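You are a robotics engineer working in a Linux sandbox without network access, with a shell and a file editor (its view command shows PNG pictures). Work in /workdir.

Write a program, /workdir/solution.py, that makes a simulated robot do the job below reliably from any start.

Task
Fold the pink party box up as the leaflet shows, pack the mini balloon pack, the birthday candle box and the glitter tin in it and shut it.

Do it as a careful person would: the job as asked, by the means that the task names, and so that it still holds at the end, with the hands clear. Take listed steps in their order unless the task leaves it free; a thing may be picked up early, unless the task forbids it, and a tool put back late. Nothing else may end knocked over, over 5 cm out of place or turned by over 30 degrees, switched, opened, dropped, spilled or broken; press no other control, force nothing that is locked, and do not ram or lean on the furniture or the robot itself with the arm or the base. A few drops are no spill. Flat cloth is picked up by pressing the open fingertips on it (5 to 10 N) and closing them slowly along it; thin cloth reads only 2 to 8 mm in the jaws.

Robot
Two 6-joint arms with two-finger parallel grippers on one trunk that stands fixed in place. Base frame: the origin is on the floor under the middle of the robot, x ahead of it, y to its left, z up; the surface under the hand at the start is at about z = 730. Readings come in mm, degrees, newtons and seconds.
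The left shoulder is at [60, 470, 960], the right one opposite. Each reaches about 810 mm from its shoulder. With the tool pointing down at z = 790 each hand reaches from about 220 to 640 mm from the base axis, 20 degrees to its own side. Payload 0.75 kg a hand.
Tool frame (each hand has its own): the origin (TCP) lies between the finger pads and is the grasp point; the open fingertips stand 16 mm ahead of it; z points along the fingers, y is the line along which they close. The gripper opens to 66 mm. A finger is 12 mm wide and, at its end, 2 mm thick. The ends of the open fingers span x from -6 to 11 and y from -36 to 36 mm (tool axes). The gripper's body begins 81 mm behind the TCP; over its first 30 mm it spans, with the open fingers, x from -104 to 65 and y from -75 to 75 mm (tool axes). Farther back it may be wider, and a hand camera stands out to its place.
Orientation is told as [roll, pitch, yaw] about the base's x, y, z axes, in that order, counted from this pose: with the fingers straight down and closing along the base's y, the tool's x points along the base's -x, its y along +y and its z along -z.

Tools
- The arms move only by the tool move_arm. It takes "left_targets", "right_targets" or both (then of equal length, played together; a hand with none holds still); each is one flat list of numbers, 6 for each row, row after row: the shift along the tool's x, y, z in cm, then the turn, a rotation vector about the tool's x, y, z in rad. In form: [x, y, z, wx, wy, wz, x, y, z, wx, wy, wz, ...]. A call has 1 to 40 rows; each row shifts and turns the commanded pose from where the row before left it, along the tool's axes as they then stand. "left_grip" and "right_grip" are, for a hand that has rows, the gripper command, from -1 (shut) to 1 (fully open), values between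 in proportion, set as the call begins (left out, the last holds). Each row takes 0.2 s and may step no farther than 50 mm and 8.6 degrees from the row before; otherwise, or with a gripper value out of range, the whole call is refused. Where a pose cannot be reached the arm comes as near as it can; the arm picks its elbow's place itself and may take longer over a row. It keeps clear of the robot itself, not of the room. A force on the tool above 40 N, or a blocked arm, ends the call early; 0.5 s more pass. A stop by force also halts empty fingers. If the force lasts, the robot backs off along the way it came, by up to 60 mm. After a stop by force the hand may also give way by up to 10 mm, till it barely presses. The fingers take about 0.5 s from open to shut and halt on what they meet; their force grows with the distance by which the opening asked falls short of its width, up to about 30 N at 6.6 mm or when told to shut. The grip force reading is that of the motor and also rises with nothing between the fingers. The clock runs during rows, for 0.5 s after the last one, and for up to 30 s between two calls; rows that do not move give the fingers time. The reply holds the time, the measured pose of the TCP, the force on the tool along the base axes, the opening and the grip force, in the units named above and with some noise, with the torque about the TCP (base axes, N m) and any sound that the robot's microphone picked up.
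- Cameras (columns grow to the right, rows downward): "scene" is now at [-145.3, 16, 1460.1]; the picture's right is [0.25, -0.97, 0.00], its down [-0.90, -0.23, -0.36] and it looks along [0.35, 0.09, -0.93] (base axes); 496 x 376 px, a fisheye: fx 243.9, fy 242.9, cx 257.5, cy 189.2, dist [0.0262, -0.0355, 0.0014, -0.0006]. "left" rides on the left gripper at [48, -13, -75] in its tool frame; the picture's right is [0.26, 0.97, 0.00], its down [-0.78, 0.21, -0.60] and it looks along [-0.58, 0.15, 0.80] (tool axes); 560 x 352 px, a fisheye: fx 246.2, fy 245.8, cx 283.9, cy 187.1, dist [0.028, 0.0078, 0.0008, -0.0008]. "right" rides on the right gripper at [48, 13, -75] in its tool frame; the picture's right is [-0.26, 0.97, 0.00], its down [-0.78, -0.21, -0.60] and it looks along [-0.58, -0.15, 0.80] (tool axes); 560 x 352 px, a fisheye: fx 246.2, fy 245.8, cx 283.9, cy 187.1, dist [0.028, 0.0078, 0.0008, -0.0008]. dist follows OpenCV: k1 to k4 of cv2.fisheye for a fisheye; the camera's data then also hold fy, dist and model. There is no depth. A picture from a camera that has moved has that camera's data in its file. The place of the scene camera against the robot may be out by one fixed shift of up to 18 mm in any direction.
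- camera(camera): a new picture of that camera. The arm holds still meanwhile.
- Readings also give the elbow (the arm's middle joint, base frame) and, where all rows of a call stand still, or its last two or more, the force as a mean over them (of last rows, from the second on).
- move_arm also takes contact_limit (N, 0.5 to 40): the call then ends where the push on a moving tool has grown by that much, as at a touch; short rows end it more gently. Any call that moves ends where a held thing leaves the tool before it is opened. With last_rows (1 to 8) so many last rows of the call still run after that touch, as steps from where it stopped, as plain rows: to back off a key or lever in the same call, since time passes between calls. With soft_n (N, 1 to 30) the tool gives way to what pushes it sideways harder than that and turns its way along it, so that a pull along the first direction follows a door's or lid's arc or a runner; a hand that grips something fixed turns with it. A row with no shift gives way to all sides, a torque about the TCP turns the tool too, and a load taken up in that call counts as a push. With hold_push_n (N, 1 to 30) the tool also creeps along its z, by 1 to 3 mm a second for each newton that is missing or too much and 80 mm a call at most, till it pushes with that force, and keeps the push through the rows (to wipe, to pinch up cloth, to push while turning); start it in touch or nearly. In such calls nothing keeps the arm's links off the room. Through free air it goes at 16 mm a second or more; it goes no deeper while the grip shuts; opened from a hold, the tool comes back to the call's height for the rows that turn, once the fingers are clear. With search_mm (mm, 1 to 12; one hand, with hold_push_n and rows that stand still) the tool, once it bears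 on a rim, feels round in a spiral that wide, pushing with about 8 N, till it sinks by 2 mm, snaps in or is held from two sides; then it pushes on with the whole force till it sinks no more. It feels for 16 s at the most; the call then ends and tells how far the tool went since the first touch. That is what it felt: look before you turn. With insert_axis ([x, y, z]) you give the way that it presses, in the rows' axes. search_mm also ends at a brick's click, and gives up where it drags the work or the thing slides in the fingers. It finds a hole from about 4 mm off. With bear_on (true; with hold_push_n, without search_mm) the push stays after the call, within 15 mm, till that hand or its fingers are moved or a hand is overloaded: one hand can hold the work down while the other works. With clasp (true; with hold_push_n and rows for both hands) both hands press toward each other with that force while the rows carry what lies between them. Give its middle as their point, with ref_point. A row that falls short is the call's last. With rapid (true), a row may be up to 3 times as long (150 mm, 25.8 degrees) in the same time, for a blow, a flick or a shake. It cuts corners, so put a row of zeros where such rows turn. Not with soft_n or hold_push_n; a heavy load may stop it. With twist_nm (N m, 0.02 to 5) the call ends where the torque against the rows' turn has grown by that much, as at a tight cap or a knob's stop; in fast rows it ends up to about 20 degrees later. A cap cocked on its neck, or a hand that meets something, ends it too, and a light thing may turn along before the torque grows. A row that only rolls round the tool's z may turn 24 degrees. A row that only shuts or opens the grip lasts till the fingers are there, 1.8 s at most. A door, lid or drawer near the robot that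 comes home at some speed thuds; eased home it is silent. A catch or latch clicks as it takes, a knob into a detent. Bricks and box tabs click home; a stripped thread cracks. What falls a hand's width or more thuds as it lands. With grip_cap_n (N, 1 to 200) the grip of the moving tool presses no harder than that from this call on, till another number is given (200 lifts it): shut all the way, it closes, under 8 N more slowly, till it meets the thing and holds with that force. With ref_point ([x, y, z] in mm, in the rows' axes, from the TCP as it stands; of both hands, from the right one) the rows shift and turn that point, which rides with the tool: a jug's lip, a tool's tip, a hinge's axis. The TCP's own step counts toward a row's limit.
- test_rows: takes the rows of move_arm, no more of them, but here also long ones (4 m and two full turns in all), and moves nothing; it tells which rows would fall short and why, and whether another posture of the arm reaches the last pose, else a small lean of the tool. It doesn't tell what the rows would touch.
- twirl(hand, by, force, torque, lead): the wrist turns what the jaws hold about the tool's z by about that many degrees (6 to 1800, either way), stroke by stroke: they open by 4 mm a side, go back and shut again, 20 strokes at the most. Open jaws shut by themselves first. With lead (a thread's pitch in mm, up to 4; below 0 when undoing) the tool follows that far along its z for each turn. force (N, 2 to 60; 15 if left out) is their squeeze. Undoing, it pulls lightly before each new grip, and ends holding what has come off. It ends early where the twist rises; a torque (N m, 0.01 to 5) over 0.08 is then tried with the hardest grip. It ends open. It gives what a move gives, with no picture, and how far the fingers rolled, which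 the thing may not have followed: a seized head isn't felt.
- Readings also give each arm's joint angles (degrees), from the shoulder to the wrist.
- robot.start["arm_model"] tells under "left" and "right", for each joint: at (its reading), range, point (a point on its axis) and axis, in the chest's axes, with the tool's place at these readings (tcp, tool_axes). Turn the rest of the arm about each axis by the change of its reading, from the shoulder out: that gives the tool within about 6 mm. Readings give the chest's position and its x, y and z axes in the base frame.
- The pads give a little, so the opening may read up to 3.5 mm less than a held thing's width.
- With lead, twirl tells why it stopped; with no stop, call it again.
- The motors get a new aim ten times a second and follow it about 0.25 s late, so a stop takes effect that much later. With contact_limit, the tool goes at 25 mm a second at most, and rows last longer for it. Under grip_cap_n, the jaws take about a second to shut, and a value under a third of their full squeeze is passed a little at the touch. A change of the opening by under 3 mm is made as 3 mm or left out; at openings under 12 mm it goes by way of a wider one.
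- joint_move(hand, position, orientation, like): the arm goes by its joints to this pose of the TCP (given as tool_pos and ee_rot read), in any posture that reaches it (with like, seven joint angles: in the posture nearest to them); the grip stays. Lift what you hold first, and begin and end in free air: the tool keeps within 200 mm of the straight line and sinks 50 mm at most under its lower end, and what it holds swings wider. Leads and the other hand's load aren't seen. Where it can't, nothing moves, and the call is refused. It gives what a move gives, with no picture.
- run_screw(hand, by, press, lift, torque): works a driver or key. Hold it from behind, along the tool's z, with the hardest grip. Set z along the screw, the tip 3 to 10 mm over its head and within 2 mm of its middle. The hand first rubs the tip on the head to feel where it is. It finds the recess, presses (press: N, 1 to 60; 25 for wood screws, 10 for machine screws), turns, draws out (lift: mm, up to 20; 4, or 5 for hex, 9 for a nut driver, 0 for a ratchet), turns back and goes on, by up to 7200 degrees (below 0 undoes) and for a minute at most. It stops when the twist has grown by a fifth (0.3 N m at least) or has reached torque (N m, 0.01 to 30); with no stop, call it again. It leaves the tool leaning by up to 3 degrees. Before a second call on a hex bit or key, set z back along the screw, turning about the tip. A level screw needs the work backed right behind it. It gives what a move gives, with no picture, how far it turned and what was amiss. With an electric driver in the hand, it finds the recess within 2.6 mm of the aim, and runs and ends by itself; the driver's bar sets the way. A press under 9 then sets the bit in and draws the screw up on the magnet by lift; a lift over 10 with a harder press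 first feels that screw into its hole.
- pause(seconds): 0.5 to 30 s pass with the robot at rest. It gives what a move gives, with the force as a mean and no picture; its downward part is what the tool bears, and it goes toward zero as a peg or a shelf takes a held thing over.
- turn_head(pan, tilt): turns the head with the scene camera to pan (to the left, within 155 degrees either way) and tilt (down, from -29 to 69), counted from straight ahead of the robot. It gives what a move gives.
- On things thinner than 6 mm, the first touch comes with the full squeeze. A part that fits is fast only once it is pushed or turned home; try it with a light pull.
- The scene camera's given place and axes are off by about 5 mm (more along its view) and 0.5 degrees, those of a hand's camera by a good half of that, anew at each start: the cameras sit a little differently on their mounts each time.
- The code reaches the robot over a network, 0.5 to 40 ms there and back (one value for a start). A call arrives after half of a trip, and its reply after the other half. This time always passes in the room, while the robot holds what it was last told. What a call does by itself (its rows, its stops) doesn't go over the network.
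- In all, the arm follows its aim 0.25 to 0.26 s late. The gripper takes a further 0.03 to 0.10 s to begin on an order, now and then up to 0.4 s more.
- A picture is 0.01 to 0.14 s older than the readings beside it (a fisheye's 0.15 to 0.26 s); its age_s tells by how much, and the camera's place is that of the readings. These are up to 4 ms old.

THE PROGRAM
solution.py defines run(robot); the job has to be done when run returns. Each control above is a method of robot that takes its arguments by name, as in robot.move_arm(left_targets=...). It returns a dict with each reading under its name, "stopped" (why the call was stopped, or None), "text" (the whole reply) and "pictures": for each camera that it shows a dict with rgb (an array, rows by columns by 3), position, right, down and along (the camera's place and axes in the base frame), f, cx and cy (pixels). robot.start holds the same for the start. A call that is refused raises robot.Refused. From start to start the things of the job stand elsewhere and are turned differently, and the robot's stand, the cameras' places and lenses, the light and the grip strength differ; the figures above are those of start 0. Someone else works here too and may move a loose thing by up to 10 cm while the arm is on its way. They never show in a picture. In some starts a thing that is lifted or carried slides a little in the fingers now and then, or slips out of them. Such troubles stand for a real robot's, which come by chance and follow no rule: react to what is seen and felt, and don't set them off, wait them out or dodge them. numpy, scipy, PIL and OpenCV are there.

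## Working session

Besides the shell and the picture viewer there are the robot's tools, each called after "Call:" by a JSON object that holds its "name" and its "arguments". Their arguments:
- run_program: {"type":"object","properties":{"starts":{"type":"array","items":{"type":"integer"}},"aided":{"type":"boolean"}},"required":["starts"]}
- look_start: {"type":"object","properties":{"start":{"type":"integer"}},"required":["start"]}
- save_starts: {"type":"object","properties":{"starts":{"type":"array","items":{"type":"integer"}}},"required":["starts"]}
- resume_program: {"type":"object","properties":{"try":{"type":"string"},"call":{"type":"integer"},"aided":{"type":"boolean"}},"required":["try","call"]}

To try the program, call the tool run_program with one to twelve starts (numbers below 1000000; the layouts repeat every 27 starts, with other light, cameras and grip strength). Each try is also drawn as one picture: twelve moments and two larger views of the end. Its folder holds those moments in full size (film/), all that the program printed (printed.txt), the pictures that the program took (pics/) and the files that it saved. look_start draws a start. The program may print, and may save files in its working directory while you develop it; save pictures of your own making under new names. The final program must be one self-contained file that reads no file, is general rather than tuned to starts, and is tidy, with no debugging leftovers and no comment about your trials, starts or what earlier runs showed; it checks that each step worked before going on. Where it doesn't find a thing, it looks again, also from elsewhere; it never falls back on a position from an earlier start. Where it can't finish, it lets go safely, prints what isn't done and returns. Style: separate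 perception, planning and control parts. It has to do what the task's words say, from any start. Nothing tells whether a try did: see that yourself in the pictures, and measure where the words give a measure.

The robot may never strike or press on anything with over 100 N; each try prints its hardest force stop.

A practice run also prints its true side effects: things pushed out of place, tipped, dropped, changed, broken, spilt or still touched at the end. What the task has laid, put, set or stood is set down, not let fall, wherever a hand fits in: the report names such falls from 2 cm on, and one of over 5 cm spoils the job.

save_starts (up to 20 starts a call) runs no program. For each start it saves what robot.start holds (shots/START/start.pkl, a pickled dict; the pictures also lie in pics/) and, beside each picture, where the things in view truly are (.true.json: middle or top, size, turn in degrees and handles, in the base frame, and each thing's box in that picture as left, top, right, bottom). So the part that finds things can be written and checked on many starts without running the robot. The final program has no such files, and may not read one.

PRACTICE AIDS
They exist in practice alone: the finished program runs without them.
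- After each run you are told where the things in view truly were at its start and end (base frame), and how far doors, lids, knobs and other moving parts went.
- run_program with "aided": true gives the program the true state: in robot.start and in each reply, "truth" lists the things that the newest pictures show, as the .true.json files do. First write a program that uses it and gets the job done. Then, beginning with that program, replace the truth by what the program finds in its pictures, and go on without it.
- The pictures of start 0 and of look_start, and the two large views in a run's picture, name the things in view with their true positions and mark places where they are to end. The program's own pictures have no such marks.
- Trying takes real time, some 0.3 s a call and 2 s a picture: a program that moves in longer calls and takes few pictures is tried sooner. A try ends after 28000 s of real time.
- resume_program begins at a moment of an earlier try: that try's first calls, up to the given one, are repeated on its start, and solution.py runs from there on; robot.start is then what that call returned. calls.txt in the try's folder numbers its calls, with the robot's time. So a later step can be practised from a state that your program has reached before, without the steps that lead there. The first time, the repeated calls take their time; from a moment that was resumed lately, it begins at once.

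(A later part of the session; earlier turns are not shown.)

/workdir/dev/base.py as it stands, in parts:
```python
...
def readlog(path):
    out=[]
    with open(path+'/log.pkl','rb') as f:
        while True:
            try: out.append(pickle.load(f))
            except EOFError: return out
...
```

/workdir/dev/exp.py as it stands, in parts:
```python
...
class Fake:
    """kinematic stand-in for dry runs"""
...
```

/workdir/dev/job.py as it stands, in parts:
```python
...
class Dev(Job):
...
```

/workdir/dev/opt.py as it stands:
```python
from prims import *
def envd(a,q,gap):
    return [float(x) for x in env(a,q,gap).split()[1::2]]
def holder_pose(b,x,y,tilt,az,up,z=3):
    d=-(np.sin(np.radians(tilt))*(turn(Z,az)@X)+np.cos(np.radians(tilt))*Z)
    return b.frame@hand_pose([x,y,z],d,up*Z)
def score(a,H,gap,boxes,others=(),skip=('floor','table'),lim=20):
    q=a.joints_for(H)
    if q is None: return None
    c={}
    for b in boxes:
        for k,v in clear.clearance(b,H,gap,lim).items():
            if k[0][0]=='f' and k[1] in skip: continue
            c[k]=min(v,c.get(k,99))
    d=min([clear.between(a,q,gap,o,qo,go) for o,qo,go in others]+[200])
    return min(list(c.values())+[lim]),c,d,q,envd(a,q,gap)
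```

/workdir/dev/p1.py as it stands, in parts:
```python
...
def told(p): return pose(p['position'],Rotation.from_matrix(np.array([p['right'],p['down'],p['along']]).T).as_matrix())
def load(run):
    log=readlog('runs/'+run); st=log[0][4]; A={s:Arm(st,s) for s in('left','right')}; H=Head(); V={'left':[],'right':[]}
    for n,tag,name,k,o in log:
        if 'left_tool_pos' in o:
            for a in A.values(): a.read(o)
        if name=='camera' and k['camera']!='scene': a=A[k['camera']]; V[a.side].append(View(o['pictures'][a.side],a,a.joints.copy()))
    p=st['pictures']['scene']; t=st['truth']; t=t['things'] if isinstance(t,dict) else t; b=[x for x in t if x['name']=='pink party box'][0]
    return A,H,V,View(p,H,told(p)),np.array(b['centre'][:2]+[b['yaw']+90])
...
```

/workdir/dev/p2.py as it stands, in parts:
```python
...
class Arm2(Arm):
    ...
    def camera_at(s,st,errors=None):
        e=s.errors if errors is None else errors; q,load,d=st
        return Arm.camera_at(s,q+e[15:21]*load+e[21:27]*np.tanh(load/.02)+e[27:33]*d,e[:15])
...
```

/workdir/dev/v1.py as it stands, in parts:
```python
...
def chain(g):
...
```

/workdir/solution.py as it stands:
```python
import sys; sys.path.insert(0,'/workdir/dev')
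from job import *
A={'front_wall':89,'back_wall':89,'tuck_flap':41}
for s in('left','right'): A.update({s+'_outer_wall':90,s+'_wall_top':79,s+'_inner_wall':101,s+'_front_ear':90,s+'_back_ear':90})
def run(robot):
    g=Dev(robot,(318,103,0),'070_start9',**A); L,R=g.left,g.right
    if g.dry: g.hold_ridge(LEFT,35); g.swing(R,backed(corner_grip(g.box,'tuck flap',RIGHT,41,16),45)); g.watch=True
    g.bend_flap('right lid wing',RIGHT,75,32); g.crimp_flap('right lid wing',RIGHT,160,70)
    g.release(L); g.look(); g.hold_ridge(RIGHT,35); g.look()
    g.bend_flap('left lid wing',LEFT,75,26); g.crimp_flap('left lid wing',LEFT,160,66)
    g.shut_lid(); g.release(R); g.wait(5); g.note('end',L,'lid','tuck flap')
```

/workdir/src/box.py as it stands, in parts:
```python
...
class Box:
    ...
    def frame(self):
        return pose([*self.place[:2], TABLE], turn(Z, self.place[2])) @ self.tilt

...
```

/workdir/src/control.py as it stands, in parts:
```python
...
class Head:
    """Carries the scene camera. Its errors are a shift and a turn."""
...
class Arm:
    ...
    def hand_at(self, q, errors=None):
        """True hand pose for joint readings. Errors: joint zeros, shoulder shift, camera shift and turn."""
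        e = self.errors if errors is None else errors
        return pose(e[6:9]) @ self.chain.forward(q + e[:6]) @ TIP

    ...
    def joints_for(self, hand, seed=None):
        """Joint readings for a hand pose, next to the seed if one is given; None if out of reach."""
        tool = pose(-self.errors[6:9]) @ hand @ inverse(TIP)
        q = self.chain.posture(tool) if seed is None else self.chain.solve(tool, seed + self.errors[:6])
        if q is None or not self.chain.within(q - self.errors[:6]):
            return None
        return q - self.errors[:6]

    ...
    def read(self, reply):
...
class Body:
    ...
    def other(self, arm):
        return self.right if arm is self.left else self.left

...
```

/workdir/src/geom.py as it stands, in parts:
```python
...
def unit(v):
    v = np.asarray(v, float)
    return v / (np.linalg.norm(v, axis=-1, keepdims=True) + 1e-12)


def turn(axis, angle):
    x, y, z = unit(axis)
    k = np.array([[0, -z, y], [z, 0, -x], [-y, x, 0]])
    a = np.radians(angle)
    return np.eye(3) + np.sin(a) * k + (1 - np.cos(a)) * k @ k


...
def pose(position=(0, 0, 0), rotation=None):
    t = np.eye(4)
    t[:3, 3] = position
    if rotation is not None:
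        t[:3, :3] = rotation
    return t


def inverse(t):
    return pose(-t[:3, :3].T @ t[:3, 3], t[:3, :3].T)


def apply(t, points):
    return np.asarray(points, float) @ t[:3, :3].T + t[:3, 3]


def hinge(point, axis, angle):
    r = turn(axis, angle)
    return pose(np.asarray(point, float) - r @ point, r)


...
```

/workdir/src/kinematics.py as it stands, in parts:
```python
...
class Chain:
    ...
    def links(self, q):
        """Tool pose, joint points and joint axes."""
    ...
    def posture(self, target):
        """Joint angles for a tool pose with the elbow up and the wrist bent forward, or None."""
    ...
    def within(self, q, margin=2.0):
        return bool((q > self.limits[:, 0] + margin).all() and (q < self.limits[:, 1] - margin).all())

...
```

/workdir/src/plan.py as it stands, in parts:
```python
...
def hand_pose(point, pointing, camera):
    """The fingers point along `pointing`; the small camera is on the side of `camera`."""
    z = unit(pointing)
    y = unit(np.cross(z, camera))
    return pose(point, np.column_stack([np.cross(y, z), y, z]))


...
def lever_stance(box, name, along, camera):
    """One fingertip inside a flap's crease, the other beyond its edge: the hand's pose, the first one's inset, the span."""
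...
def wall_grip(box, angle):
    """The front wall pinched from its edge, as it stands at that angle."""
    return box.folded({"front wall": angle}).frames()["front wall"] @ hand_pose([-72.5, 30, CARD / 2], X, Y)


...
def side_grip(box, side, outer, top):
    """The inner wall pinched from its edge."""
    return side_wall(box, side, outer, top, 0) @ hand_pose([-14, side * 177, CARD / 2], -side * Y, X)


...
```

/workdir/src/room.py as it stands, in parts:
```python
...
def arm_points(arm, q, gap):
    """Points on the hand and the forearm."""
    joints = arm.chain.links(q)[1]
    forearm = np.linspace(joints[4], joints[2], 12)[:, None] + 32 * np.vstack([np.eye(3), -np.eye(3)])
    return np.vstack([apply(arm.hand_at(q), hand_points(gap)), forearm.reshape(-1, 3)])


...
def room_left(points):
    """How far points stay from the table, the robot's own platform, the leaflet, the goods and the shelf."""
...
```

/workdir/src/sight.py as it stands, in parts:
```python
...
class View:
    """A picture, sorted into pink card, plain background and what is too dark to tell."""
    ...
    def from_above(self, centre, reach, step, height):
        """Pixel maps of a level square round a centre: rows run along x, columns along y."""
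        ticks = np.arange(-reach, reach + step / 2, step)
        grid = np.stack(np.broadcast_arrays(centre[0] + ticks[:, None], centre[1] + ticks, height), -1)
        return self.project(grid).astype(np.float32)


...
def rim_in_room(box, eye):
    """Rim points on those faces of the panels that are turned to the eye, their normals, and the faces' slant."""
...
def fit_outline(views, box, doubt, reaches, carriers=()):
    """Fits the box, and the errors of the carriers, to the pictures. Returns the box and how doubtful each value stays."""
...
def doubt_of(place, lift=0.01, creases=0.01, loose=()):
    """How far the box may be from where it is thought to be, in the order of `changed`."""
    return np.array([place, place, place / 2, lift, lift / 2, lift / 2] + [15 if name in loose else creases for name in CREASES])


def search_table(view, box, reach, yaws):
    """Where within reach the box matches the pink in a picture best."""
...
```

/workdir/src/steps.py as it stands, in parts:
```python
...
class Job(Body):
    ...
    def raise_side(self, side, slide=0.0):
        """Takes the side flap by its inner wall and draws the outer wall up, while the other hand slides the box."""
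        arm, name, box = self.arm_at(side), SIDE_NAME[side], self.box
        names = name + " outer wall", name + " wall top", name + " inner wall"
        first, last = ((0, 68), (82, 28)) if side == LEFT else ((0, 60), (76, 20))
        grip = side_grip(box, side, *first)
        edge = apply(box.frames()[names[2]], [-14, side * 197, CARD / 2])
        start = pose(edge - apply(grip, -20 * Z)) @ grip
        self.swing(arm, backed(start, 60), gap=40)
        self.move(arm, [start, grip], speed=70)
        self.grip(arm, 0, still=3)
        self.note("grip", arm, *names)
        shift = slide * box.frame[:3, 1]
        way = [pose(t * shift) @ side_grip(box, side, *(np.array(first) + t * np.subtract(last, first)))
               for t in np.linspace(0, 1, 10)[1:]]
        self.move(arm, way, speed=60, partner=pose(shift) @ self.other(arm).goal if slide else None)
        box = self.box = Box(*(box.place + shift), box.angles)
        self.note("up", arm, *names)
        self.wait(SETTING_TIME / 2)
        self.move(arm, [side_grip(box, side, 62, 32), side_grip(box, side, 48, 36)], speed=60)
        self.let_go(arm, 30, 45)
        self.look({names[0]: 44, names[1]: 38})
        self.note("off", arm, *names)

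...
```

```bash
cd /workdir && cat > dev/t27.py <<'E'
from job import *
g=Dev(Fake(9)); L,R=g.left,g.right
b=Box(350,158,0,{'front wall':80,'back wall':78})
for t in np.linspace(0,1,6):
    h=side_grip(b,LEFT,*(np.array((0,68))+t*np.array((82,-40)))); q=L.chain.posture(pose(-L.errors[6:9])@h@inverse(TIP)); print(h[:3,3],h[:3,2],h[:3,0],q)
E
python3 dev/t27.py; grep -n "def raise_side" -A28 runs/060_start9/solution.py | head -5; cat runs/060_start9/solution.py; cat runs/057_start9/printed.txt | tail -22
```

```text
[336.  310.8 767.4] [ 0.  -0.4 -0.9] [1. 0. 0.] [ 16.6  15.9 136.7  47.2  29.3 154.5]
[336.  303.2 784.6] [ 0.  -0.2 -1. ] [1. 0. 0.] [  23.7   12.1  133.5   24.6   31.1 -177.1]
[336.  291.  799.8] [ 0.  -0.1 -1. ] [1. 0. 0.] [  31.1   11.3  128.5    7.3   37.7 -154.6]
[336.  275.1 811.8] [ 0.   0.1 -1. ] [1. 0. 0.] [  38.    13.1  122.    -3.5   46.8 -139.6]
[336.  256.2 819.5] [ 0.   0.2 -1. ] [1. 0. 0.] [  44.1   17.3  114.2  -10.    56.9 -129.9]
[336.  235.7 822.3] [ 0.   0.3 -0.9] [1. 0. 0.] [  49.3   23.4  105.4  -14.    67.3 -123.5]
import sys; sys.path.insert(0,'/workdir/dev')
from job import *
def run(robot):
    g=Dev(robot,(350,155,0),'057_start9',front_wall=88,back_wall=86,left_outer_wall=44,left_wall_top=40,left_front_ear=90,left_back_ear=90,right_front_ear=81,right_back_ear=85,right_wall_top=45); L,R=g.left,g.right
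    if g.dry: g.hold(RIGHT); g.swing(L,side_grip(g.box,LEFT,52,38)@pose([0,0,-45]))
    g.roll_side(LEFT)
    L.push=0*Z; L.aim=L.joints.copy(); g.grip(L,40); g.note('open',L,'left wall top','left inner wall')
90s crease [-8 189 219] e [-2 1 -1] g40.2 F [4 -2 -3] lwt=44 liw=1 low=1 [348 24 1] t5
102s back [89 70 229] e [-4 -1 -0] g2.1 F [2 -0 4] bw=-0 [328 58 23] t22
105s grip [-5 -139 193] e [-2 0 1] g2.1 F [10 1 -2]  [327 57 23] t22
116s crease [-22 -186 239] e [1 1 -2] g40.2 F [10 2 -2] rwt=45 riw=1 row=0 [327 58 22] t22
145s back [61 122 93] e [-2 -0 -0] g40.2 F [6 -2 -7] bw=77 fw=81 [348 159 0] t0
156s hold 1.5 [-1 118 5] e [-0 0 -0] g60.0 F [-5 3 20]  [348 159 0] t0
175s off [9 -80 80] e [-1 0 -1] g36.3 F [-1 0 -6] rbe=85 bw=74? [349 158 -0] t0
194s off [-18 -83 82] e [-3 0 1] g26.1 F [-0 -0 -5] rfe=81 fw=74 [348 158 0] t0
202s hold 2.7 [-3 -117 7] e [-1 2 0] g60.0 F [-3 -3 17]  [348 160 1] t0
219s off [-15 86 81] e [-2 -1 1] g26.1 F [-1 1 -6] lfe=83 fw=78 [348 160 1] t0
238s off [15 80 86] e [-3 1 -1] g36.0 F [1 -2 -7] lbe=83 bw=74? [348 160 1] t0
252s up [-15 81 94] e [-1 5 2] g1.8 F [-6 9 2] low=77 lwt=35 liw=-2 [348 159 1] t3
264s off [-16 117 127] e [-2 -1 -1] g30.0 F [0 0 -6] low=44 lwt=40 liw=0 [348 160 1] t0
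277s draw [-2 -71 43] e [1 2 1] g11.7 F [-5 -6 15] fw=92 bw=88 rfe=81 rbe=87 [350 155 1] t0
282s sweep [-15 73 58] e [-1 0 4] g37.5 F [-5 7 6] low=90 lwt=73 liw=20 bw=88? fw=92 [350 155 1] t0
283s sweep [-15 74 48] e [-1 -1 3] g37.8 F [1 -1 6] low=90 lwt=80 liw=34 bw=88? fw=91 [350 155 1] t0
284s squeeze 48 [-15 73 37] e [-1 3 -0] g27.3 F [-4 6 6] low=88 lwt=91 liw=49 bw=88? fw=91 [350 155 1] t0
286s squeeze 64 [-16 74 32] e [-2 1 0] g21.6 F [-0 2 5] low=90 lwt=99 liw=54 bw=88? fw=91 [350 155 1] t0
287s squeeze 78 [-16 75 32] e [-1 -2 3] g18.6 F [-5 6 12] low=90 lwt=99 liw=59 bw=88? fw=91 [350 155 1] t0
288s shut [-15 75 30] e [-1 -5 7] g19.2 F [-6 4 26] low=90 lwt=99 liw=59 bw=88? fw=91 [350 155 1] t0
290s hard [-15 75 30] e [-1 -5 7] g18.6 F [-4 2 27] lwt=98 liw=60 [350 155 1] t0
291s open [-17 76 23] e [-3 -3 -1] g29.7 F [-0 -1 1] lwt=98 liw=59 [350 155 1] t0
```

```bash
cd /workdir && cat > dev/t28.py <<'E'
from job import *
log=readlog('runs/057_start9'); L=Arm(log[0][4],'left'); L.errors=np.array(CAL['left'])
for n,tag,name,k,o in log:
    if name=='move_arm' and 238<o['t']<283 and 'left_targets' in k:
        L.read(o); h=L.hand; print(n,o['t'],h[:3,3]-[348,160,730],h[:3,2],h[:3,0],L.joints.round(),L.gap)
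E
python3 dev/t28.py; cat runs/063_start9/solution.py; grep -E "grip|up|off" runs/063_start9/printed.txt
```

```text
112 238.5 [14.2 80.6 86.4] [ 0.2 -0.6 -0.7] [-0.9  0.1 -0.3] [ 19.  13. 137.  86.  32. -74.] 36.0
117 244.3 [-17.  171.5  73.7] [-0.  0. -1.] [ 1.  0. -0.] [  28.    9.  131.    0.   39. -154.] 54.0
118 245.5 [-20.5 171.8  15.1] [ 0.  0. -1.] [1. 0. 0.] [  28.   19.  133.    0.   26. -155.] 54.0
119 247.0 [-17.3 141.1  30.7] [-0.  0. -1.] [ 1.  0. -0.] [  33.   18.  129.    1.   32. -149.] 54.3
120 247.9 [-16.7 140.8  38.1] [ 0. -0. -1.] [ 1.  0. -0.] [  32.   16.  130.    3.   31. -152.] 16.2
121 249.4 [-17.3 140.3  38.2] [ 0. -0. -1.] [1. 0. 0.] [  32.   16.  130.    4.   31. -153.] 1.8
122 251.8 [-16.4  79.7  93.6] [-0.   0.4 -0.9] [ 1.  0. -0.] [  49.   24.  105.  -14.   68. -125.] 1.8
125 261.8 [-16.7 118.1  82.3] [-0.  0. -1.] [ 1.  0. -0.] [  36.   11.  124.    0.   43. -146.] 1.8
126 263.9 [-17.4 116.9 126.6] [-0. -0. -1.] [ 1.  0. -0.] [  36.    5.  122.    1.   51. -146.] 30.0
144 278.8 [-16.4 167.   64.1] [-0.  -0.1 -1. ] [ 1.  0. -0.] [  24.    9.  133.   10.   33. -165.] 37.8
145 282.1 [-15.3  67.4  57.8] [ 0.  -0.1 -1. ] [1. 0. 0.] [  40.   17.  122.    8.   35. -148.] 37.5
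import sys; sys.path.insert(0,'/workdir/dev')
from job import *
def run(robot):
    g=Dev(robot,(350,155,0),'061_start9',front_wall=88,back_wall=86,left_outer_wall=90,left_wall_top=70,left_inner_wall=110,left_front_ear=90,left_back_ear=90,right_front_ear=81,right_back_ear=85,right_wall_top=45); L,R=g.left,g.right
    if g.dry: g.hold(RIGHT); g.swing(L,wall_squeeze(g.box,LEFT,18,9,0)); g.lock_tab=lambda s:0
    g.lock_tab(LEFT); g.box=g.box.folded({'left wall top':81,'left inner wall':99,'left outer wall':90})
    g.let_up(R,[raised(R.hand,12),raised(backed(R.hand,60),40)],gap=30); g.look(); g.note('free',R,'front wall','back wall','right front ear','right back ear')
    g.tow(L,(318,185,0)); g.look(); g.raise_side(RIGHT,-80); g.let_go(L,36,70); g.look(); g.hold_ridge(LEFT); g.look(); g.roll_side(RIGHT)
    g.let_go(R,28,70); g.release(L); g.note('end',R,'front wall','back wall','right wall top','left wall top')
308s grip [-16 -158 35] e [-2 1 -0] g1.8 F [-4 -7 3] row=3 rwt=54 riw=3 [316 183 0] t0
311s up [-16 -102 91] e [1 -6 -2] g1.8 F [-7 -19 0] row=66 rwt=34 riw=-3 [320 106 0] t1
318s off [-16 -131 126] e [-1 -2 -0] g30.0 F [-1 -0 -4] row=36? rwt=41 riw=0 [318 103 -0] t0
```

```bash
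cd /workdir && sed -i 's/first, last = ((0, 68), (82, 28)) if side == LEFT/first, last = ((0, 88), (84, 28)) if side == LEFT/' src/steps.py && python3 dev/v1.py | tail -n +17 | awk '{printf "%s; ", $0}'; python3 - <<'E'
import cv2,numpy as np,json
ims=[]
for i in range(27):
    T=[t for t in json.load(open(f'shots/{i}/pics/000_right.true.json'))['things'] if t['name']=='glitter tin']
    if not T: continue
    k=[v for k,v in T[0].items() if 'box' in k][0]; cx,cy=(k[0]+k[2])//2,(k[1]+k[3])//2
    im=cv2.copyMakeBorder(cv2.imread(f'shots/{i}/pics/000_right.png'),200,200,200,200,0)[int(cy)+100:int(cy)+300,int(cx)+100:int(cx)+300]; ims.append(cv2.resize(im,None,fx=1.5,fy=1.5))
ims=ims[:12]; cv2.imwrite('v/a.png',np.vstack([np.hstack(ims[i:i+4]) for i in range(0,12,4)]))
E
```

```text
grip l q5 27 lim 14 swing 26; up l arms 23 lim 26; off l lim 18; draw r board 18 q5 28 lim 19; sweep l lim 18; jam l ; roll l q5 29 lim 23; lock l ; grip r plat 24 board 0 q5 23 lim 15; up r lim 19; off r lim 21; ridge 0.0 l q5 27 swing 16; sweep r board 23 arms 12 lim 14; jam r board 17 arms 27 lim 8; roll r board 22 lim 11; lock r ; pinch l board 10 q5 29 lim 20 swing 12; pick r plat 13 board 0 swing 12; place r plat 27 board 7 lim 6 swing 17; pick r plat 28 board 0 lim 5 swing 18; place r board 7 lim 7 swing 17; pick r board 0 q5 30 lim 7 swing 15; place r board 7 lim 8 swing 15; pinch l plat 20 lim 8 swing 13; ridge 0.0 l plat 26 q5 27 swing 12; grip r ; bent r lim 19; off r lim 19; grip r swing 23; bent r q5 28; off r q5 28; push r lim 27 swing 27; crimp r lim 26; off r lim 26; ridge 0.0 r q5 27; grip l ; bent l q5 19; off l q5 19; push l lim 15 swing 26; crimp l lim 17; off l lim 17; at 6 80 l lim 20 swing 29; at 24 114 l ; at 44 114 l ; at 57 114 l lim 24; at 70 114 l q5 29 lim 20; open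 l plat 25 q5 29 lim 16; down l plat 15 q5 27 lim 15; press l plat 11 q5 26 lim 14; off l plat 19 q5 27 lim 15; Traceback (most recent call last):
  File "<stdin>", line 6, in <module>
IndexError: list index out of range
```

```bash
cd /workdir && python3 - <<'E'
import cv2,numpy as np,json
ims=[]
for i in range(27):
    T=[t for t in json.load(open(f'shots/{i}/pics/000_right.true.json'))['things'] if t['name']=='glitter tin']
    if not T: continue
    if not ims: print(T[0])
    k=[v for k,v in T[0].items() if isinstance(v,list) and len(v)==4][0]; cx,cy=(k[0]+k[2])//2,(k[1]+k[3])//2
    im=cv2.copyMakeBorder(cv2.imread(f'shots/{i}/pics/000_right.png'),200,200,200,200,0)[int(cy)+100:int(cy)+300,int(cx)+100:int(cx)+300]; ims.append(cv2.resize(im,None,fx=1.5,fy=1.5))
ims=ims[:12]; cv2.imwrite('v/a.png',np.vstack([np.hstack(ims[i:i+4]) for i in range(0,12,4)]))
E
```

```text
{'name': 'glitter tin', 'centre': [366.0, -154.0, 747.0], 'size': [44.0, 44.0, 17.0], 'yaw': -20.0, 'tilt': 0, 'foot_top_z': [739.0, 756.0], 'box': [247, 68, 278, 100]}Traceback (most recent call last):
  File "<stdin>", line 7, in <module>
IndexError: list index out of range
```

```bash
cd /workdir && python3 - <<'E'
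import cv2,numpy as np,json
ims=[]
for i in range(27):
    T=[t for t in json.load(open(f'shots/{i}/pics/000_right.true.json'))['things'] if t['name']=='glitter tin' and 'box' in t]
    if not T: continue
    k=T[0]['box']; cx,cy=(k[0]+k[2])//2,(k[1]+k[3])//2
    im=cv2.copyMakeBorder(cv2.imread(f'shots/{i}/pics/000_right.png'),200,200,200,200,0)[int(cy)+100:int(cy)+300,int(cx)+100:int(cx)+300]; ims.append(cv2.resize(im,None,fx=1.5,fy=1.5))
print(len(ims)); ims=(ims+[ims[0]*0]*12)[:12]; cv2.imwrite('v/a.png',np.vstack([np.hstack(ims[i:i+4]) for i in range(0,12,4)]))
E
```

```text
26
```

View /workdir/v/a.png

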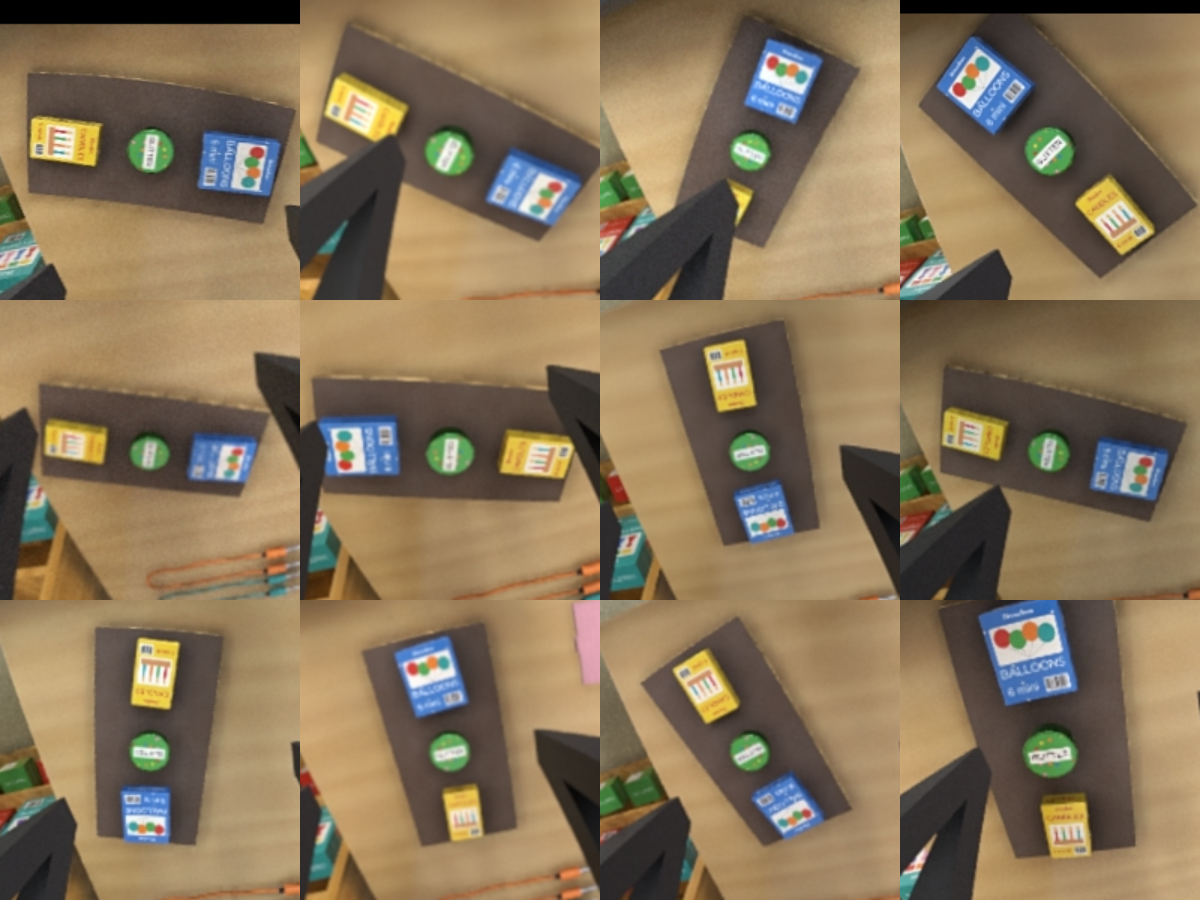

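```bash
cd /workdir && cat >> src/plan.py <<'E'


def viewpoint(target, bearing, tilt, spin, distance):
    """The hand's camera is that far from the target; the fingers lean by `tilt` and point towards `bearing`."""
    axes = turn(turn(Z, bearing) @ -Y, tilt) @ turn(Z, spin) @ FINGERS_DOWN
    return pose(target - axes @ (distance * unit([-0.27, 0, 1]) + [45, 0, -91]), axes)
E
cat > dev/v2.py <<'E'
from job import *
import pickle
g=Dev(Fake(9)); W=pickle.load(open('/workdir/dev/work.pkl','rb')); rng=np.random.default_rng(1)
PARK={'left':hand_pose([330,400,1010],-Z,-X),'right':hand_pose([330,-150,1000],-Z,-X)}
def tw(f,e,c):
    B=inverse(f(e)); J=[]
    for k in np.eye(15):
        M=f(e+.01*k)@B; J.append(np.r_[(apply(M,c)-c),np.degrees(M[[2,0,1],[1,2,0]])]*100)
    return np.array(J).T
for a in(g.left,g.right):
    a.errors=np.zeros(15); o=g.other(a); qo=o.joints_for(PARK[o.side]); N=cKDTree(arm_points(o,qo,66)); C=[]
    T=[np.array(t,float) for t in((400,225,730),(350,190,730),(440,260,730),(350,260,730),(440,190,730))]
    while len(C)<300:
        p=(rng.integers(-12,12)*15,rng.integers(0,15)*5,rng.integers(-12,12)*15,rng.choice([190,230,270,310])); ok=True
        for t in T:
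            h=viewpoint(t,*p); q=a.joints_for(h)
            if q is None or not a.chain.within(q,10) or q[4]<15 or q[2]<22 or h[2,3]<810: ok=False; break
            P=arm_points(a,q,66)
            if room_left(P)<35 or N.query(P)[0].min()<50 or a.chain.links(q)[1][4][0]<215: ok=False; break
        if not ok: continue
        q=a.joints_for(viewpoint(T[0],*p)); J=tw(lambda e:a.camera_at(q,e),a.errors,T[0]); J=np.c_[J,-np.eye(6)[:,[0,1,5]]]
        s=(p[3]/230)**2; J=J/np.array([.3*s,.3*s,.4*s,.13,.13,.1])[:,None]; C.append((p,q,J.T@J))
    K=[]
    for q in W[a.side]:
        c=a.hand_at(q)[:3,3]; J=tw(lambda e:a.hand_at(q,e),a.errors,c)[:3]; K.append(np.c_[J,-np.eye(3)[:,:2],-np.radians(np.cross(Z,c-T[0]))])
    K=np.array(K); P0=np.diag(np.r_[Arm.doubt,30,30,30]**-2.)
    def cost(S): return np.sqrt(np.einsum('nij,jk,nik->n',K,np.linalg.inv(P0+sum(C[i][2] for i in S)),K))
    for n in(6,8,10):
        S=list(range(n))
        for it in range(3):
            for j in range(n): S[j]=min((i for i in range(len(C)) if i==S[j] or i not in S),key=lambda i:(cost(S[:j]+[i]+S[j+1:])**2).mean())
        c=cost(S); print(a.side,n,'mean %.2f max %.2f'%(c.mean(),c.max()))
        if n==8:
            from itertools import permutations
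            Q={i:C[i][1] for i in S}; Q[-1]=a.joints_for(PARK[a.side]); D={(i,j):abs((Q[i]-Q[j])*[2,2,2,1,1,1]).max() for i in Q for j in Q}
            best=min(permutations(S),key=lambda s:sum(D[x] for x in zip((-1,)+s,s+(-1,))))
            print([tuple(int(x) for x in C[i][0]) for i in best]); print(np.array([Q[i] for i in best]).round())
E
time python3 dev/v2.py
```

```text
left 6 mean 0.43 max 0.51
left 8 mean 0.38 max 0.44
[(-30, 25, -45, 230), (-15, 25, -15, 190), (90, 20, 45, 190), (165, 20, -30, 190), (75, 35, -105, 230), (30, 30, 135, 190), (-75, 25, -120, 190), (-75, 55, 90, 270)]
[[  39.   -0.  137.  -12.   18.    4.]
 [  45.   11.  131.  -37.   20.   63.]
 [  46.   37.   83.  -14.   76.   96.]
 [  32.   42.   73.    6.   85.    0.]
 [  56.   42.   73.  -26.   90.  -44.]
 [  57.   24.  112.  -40.   51. -140.]
 [  21.   14.  125.   40.   32. -132.]
 [ -10.   13.  140.   77.   57.   17.]]
left 10 mean 0.34 max 0.40
right 6 mean 1.35 max 1.80
right 8 mean 1.20 max 1.58
[(60, 35, 30, 270), (60, 40, 90, 310), (60, 40, -165, 270), (60, 40, -165, 270), (90, 65, -15, 310), (75, 60, -105, 310), (90, 60, -120, 270), (90, 65, -165, 310)]
[[  67.   45.   64.   -7.   37.   41.]
 [  64.   33.   85.   -8.   22.  -20.]
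 [  64.   45.   64.   -5.   32. -128.]
 [  64.   45.   64.   -5.   32. -128.]
 [  46.   42.   98.  109.   42.  -32.]
 [  55.   34.   99.  123.   21.   45.]
 [  47.   49.   76.   85.   37.  100.]
 [  40.   48.   84.   96.   44.  130.]]
right 10 mean 1.09 max 1.44
real	2m22.580s
user	2m21.055s
sys	0m0.131s
```

```bash
cd /workdir && cat > dev/v3.py <<'E'
from job import *
import pickle
from itertools import permutations
g=Dev(Fake(9)); W=pickle.load(open('/workdir/dev/work.pkl','rb')); rng=np.random.default_rng(1)
PARK={'left':hand_pose([330,400,1010],-Z,-X),'right':hand_pose([330,-150,1000],-Z,-X)}
def tw(f,e,c):
    B=inverse(f(e)); J=[]
    for k in np.eye(15):
        M=f(e+.01*k)@B; J.append(np.r_[(apply(M,c)-c),np.degrees(M[[2,0,1],[1,2,0]])]*100)
    return np.array(J).T
for a,t in((g.left,np.array([400,230,730.])),(g.right,np.array([370,150,730.]))):
    a.errors=np.zeros(15); o=g.other(a); qo=o.joints_for(PARK[o.side]); N=cKDTree(arm_points(o,qo,66)); C=[]; seen=set()
    while len(C)<400:
        p=(rng.integers(-12,12)*15,rng.integers(0,15)*5,rng.integers(-12,12)*15,rng.choice([200,240,280]))
        if p in seen or (a is g.right and not 0<=p[0]<=165): continue
        seen.add(p); h=viewpoint(t,*p)
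        if h[2,3]<810: continue
        q=a.joints_for(h)
        if q is None or not a.chain.within(q,10) or q[4]<18 or q[2]<25: continue
        P=arm_points(a,q,66)
        if room_left(P)<45 or N.query(P)[0].min()<60 or a.chain.links(q)[1][4][0]<225: continue
        J=tw(lambda e:a.camera_at(q,e),a.errors,t); J=np.c_[J,-np.eye(6)[:,[0,1,5]]]
        s=(p[3]/230)**2; J=J/np.array([.3*s,.3*s,.4*s,.13,.13,.1])[:,None]; C.append((p,q,J.T@J))
    K=[]
    for q in W[a.side]:
        c=a.hand_at(q)[:3,3]; J=tw(lambda e:a.hand_at(q,e),a.errors,c)[:3]; K.append(np.c_[J,-np.eye(3)[:,:2],-np.radians(np.cross(Z,c-t))])
    K=np.array(K); KK=np.einsum('nij,nik->jk',K,K)/len(K); I=np.array([c[2] for c in C])
    for sh in(3,.6):
      d=Arm.doubt.copy(); d[9:12]=sh; P0=np.diag(np.r_[d,30,30,30]**-2.)
      for n in(6,8):
        S=list(range(n))
        for it in range(4):
            for j in range(n):
                c=(np.linalg.inv(P0+I[S[:j]+S[j+1:]].sum(0)+I)*KK).sum((1,2)); c[S[:j]+S[j+1:]]=1e9; S[j]=int(c.argmin())
        print(a.side,sh,n,'rms %.2f'%np.sqrt(c.min()))
        if sh==3 and n==(6 if a is g.left else 8):
            Q={i:C[i][1] for i in S}; Q[-1]=a.joints_for(PARK[a.side]); D={(i,j):abs((Q[i]-Q[j])*[2,2,2,1,1,1]).max() for i in Q for j in Q}
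            best=min(permutations(S),key=lambda s:sum(D[x] for x in zip((-1,)+s,s+(-1,))))
            print([tuple(int(x) for x in C[i][0]) for i in best]); print(np.array([Q[i] for i in best]).round())
E
time python3 dev/v3.py
```

```text
left 3 6 rms 0.37
[(-30, 20, -90, 200), (60, 45, 135, 240), (-180, 35, -45, 200), (60, 50, 15, 240), (-15, 30, 45, 200), (-75, 40, 150, 200)]
[[  36.    8.  129.   -6.   23.  -49.]
 [  64.   46.   73.  -36.   90. -151.]
 [  24.   56.   50.   14.  106.  -21.]
 [  68.   48.   75.  -37.   92.   94.]
 [  48.    8.  137.  -60.   18.  148.]
 [   9.   16.  133.   73.   38.   95.]]
left 3 8 rms 0.32
left 0.6 6 rms 0.36
left 0.6 8 rms 0.32
right 3 6 rms 0.60
right 3 8 rms 0.50
[(60, 40, -75, 240), (30, 25, 15, 200), (120, 55, -30, 280), (120, 45, 45, 240), (30, 25, -180, 200), (105, 35, -165, 200), (75, 40, 105, 240), (75, 55, -90, 240)]
[[  66.   35.   88.  -13.   18.  152.]
 [  71.   59.   40.  -18.   63.   62.]
 [  37.   58.   51.   58.   74.   48.]
 [  43.   60.   46.   47.   70.  -17.]
 [  70.   60.   37.  -18.   64. -105.]
 [  51.   57.   48.   34.   57. -159.]
 [  57.   35.   91.   38.   19.  -81.]
 [  56.   35.  104.  128.   20.   24.]]
right 0.6 6 rms 0.53
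right 0.6 8 rms 0.47
real	0m9.102s
user	0m9.076s
sys	0m0.104s
```

```bash
cd /workdir && sed -i 's/n==(6 if a is g.left else 8)/n==8 and a is g.left/' dev/v3.py && python3 dev/v3.py | sed -n 2,11p; cat > dev/t29.py <<'E'
from job import *
g=Dev(Fake(9)); L,R=g.left,g.right
def ok(b):
    P=[lever_stance(b,'front wall',30,Y)[0]]; h=P[0]; tip=np.array([1.2,32,0]); inner=-np.sign(h[:3,1]@b.frame[:3,:3]@PANELS['front wall'].out)
    P+=[hinge(apply(h,tip*[1,inner,1]),b.frame[:3,:3]@PANELS['front wall'].axis,r)@h for r in(30,57)]
    P2=[wall_grip(b,a) for a in(85,110,141)]; out=[]
    for PP in(P,P2):
        q=L.joints_for(PP[0]); 
        for h in PP:
            q=None if q is None else L.joints_for(h,q)
            if q is None: return '   -    '
            out.append((room_left(apply(L.hand_at(q),PALM)) if h is not PP[0] else np.hypot(*np.maximum(apply(h,PALM)[:,[0,2]]-[177,837],0).T).min(),min(abs(q[4]),99),min((q-L.chain.limits[:,0]).min(),(L.chain.limits[:,1]-q).min())))
    return '%2.0f/%2.0f/%2.0f'%tuple(np.min(out,0))
for cy in(160,220,290):
  print('cy',cy)
  for yaw in(-36,-22,-10,0,10,22,31): print('%4d'%yaw,' '.join(ok(Box(cx,cy,yaw)) for cx in(320,340,360,380,410,440,470)))
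E
python3 dev/t29.py
```

```text
left 3 8 rms 0.32
[(-30, 20, -90, 200), (-45, 20, -120, 200), (60, 45, 135, 240), (75, 35, -120, 200), (-180, 35, -45, 200), (60, 50, 15, 240), (-15, 30, 45, 200), (-75, 40, 150, 200)]
[[  36.    8.  129.   -6.   23.  -49.]
 [  31.    9.  128.   12.   24.  -99.]
 [  64.   46.   73.  -36.   90. -151.]
 [  54.   42.   77.  -26.   85.  -57.]
 [  24.   56.   50.   14.  106.  -21.]
 [  68.   48.   75.  -37.   92.   94.]
 [  48.    8.  137.  -60.   18.  148.]
 [   9.   16.  133.   73.   38.   95.]]
cy 160
 -36 11/23/11 11/24/ 8 11/26/ 5    -        -        -        -    
 -22  0/24/13 11/25/11 11/27/ 8 11/28/ 4    -        -        -    
 -10  0/25/16  7/26/13 11/28/11 11/29/ 8    -        -        -    
   0  0/27/18  3/28/16 11/29/13 11/31/11 11/33/ 5    -        -    
  10  0/29/21  0/30/18 11/31/16 11/32/13 11/35/ 9 11/37/ 3    -    
  22  0/31/23  0/33/21 11/34/19 11/35/17 11/37/13 11/40/ 8 11/42/ 2
  31  0/34/26  3/35/24 11/36/22 11/37/20 11/39/16 11/42/12 11/45/ 7
cy 220
 -36 11/18/17 11/19/15 11/21/12 11/23/10 11/26/ 4    -        -    
 -22  0/18/19 11/19/16 11/21/14 11/23/11 11/26/ 6    -        -    
 -10  0/19/20  7/20/18 11/22/16 11/24/13 11/26/ 9 11/29/ 3    -    
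   0  0/20/22  3/22/20 11/23/18 11/25/15 11/27/11 11/30/ 6    -    
  10  0/22/24  0/23/22 11/25/20 11/26/18 11/29/14 11/31/ 9 11/34/ 3
  22  0/25/26  0/26/25 11/27/23 11/29/20  7/31/17  7/34/13  7/37/ 7
  31  0/27/28  3/28/26 11/29/25 11/31/23  0/33/19  0/36/15  0/38/11
cy 290
 -36 11/13/22 11/15/20 11/17/18 11/19/16 11/23/11  0/26/ 6    -    
 -22  0/12/23 11/14/21 11/16/19 11/18/16  1/21/12  0/25/ 7    -    
 -10  0/12/24  7/14/22 11/16/20 11/18/18 11/21/14  0/25/ 9  0/28/ 2
   0  0/13/26  3/15/24  0/17/21  0/19/19  0/22/15  0/25/10  0/28/ 5
  10  0/15/27  0/17/25  7/18/23  0/20/21  0/23/17  0/26/13  0/29/ 7
  22  0/17/29  0/19/27 10/21/25  0/22/23  0/25/20  0/28/16  0/31/11
  31  0/20/30  3/21/29 11/22/27  2/24/25  0/27/22  0/30/18  0/33/14
```

```bash
cd /workdir && cat > dev/p3.py <<'E'
from p1 import *
ims=[]
for i in range(27):
    st=pickle.load(open(f'shots/{i}/start.pkl','rb')); p=st['pictures']['scene']; H=Head(); S=View(p,H,told(p))
    t=[x for x in json.load(open(f'shots/{i}/pics/000_scene.true.json'))['things'] if x['name']=='pink party box'][0]; true=np.array(t['centre'][:2]+[t['yaw']+90])
    b=search_table(S,Box(350,220,0),160,range(-48,49,4)); b,_=fit_outline([S],b,doubt_of(10),(20,10,4)); d=b.place-true; print(i,d.round(),end='; ')
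    m=S.from_above(np.array([420,170])+d[:2],330,3,730); im=cv2.remap(p['rgb'][...,::-1].copy(),m,None,cv2.INTER_LINEAR)
    tg=Box(np.clip(true[0]-60,358,410),212,-2)
    for P in rim_in_room(tg,np.array([0,0,2000]))[0]: im[int((P[0]-90)/3),int((P[1]+160)/3)]=(255,0,0)
    im[int((264-90)/3),::3]=(0,0,255)
    im=im[::-1,::-1].copy(); cv2.putText(im,str(i),(5,15),0,0.5,(0,255,255),1); ims.append(im[:215,:213])
ims+=[ims[0]*0]*3; cv2.imwrite('v/a.png',np.vstack([np.hstack(ims[i:i+6]) for i in range(0,30,6)]))
E
python3 dev/p3.py
```

```text
0 [ 6. 22. -0.]; 1 [ 8. -1. -0.]; 2 [17.  2.  0.]; 3 [-5. 11.  0.]; 4 [-4.  1. -0.]; 5 [-1.  7.  0.]; 6 [ 1.  5. -0.]; 7 [ 4. -7. -0.]; 8 [ 13. -17.  -0.]; 9 [ 15. -10.   0.]; 10 [17. -2.  0.]; 11 [-8. 17.  0.]; 12 [ 7. 21. -0.]; 13 [ 3. 15. -0.]; 14 [ 4. -0.  0.]; 15 [-11.  -9.   0.]; 16 [-1. 14.  1.]; 17 [-5.  4. -0.]; 18 [-2. -7.  0.]; 19 [-13.  -4.  -0.]; 20 [ 6. -3.  0.]; 21 [-8. 21.  1.]; 22 [ 2. -7. -1.]; 23 [ -2. -12.   0.]; 24 [14. 19. -0.]; 25 [-4.  2.  0.]; 26 [8. 7. 0.]; 
```

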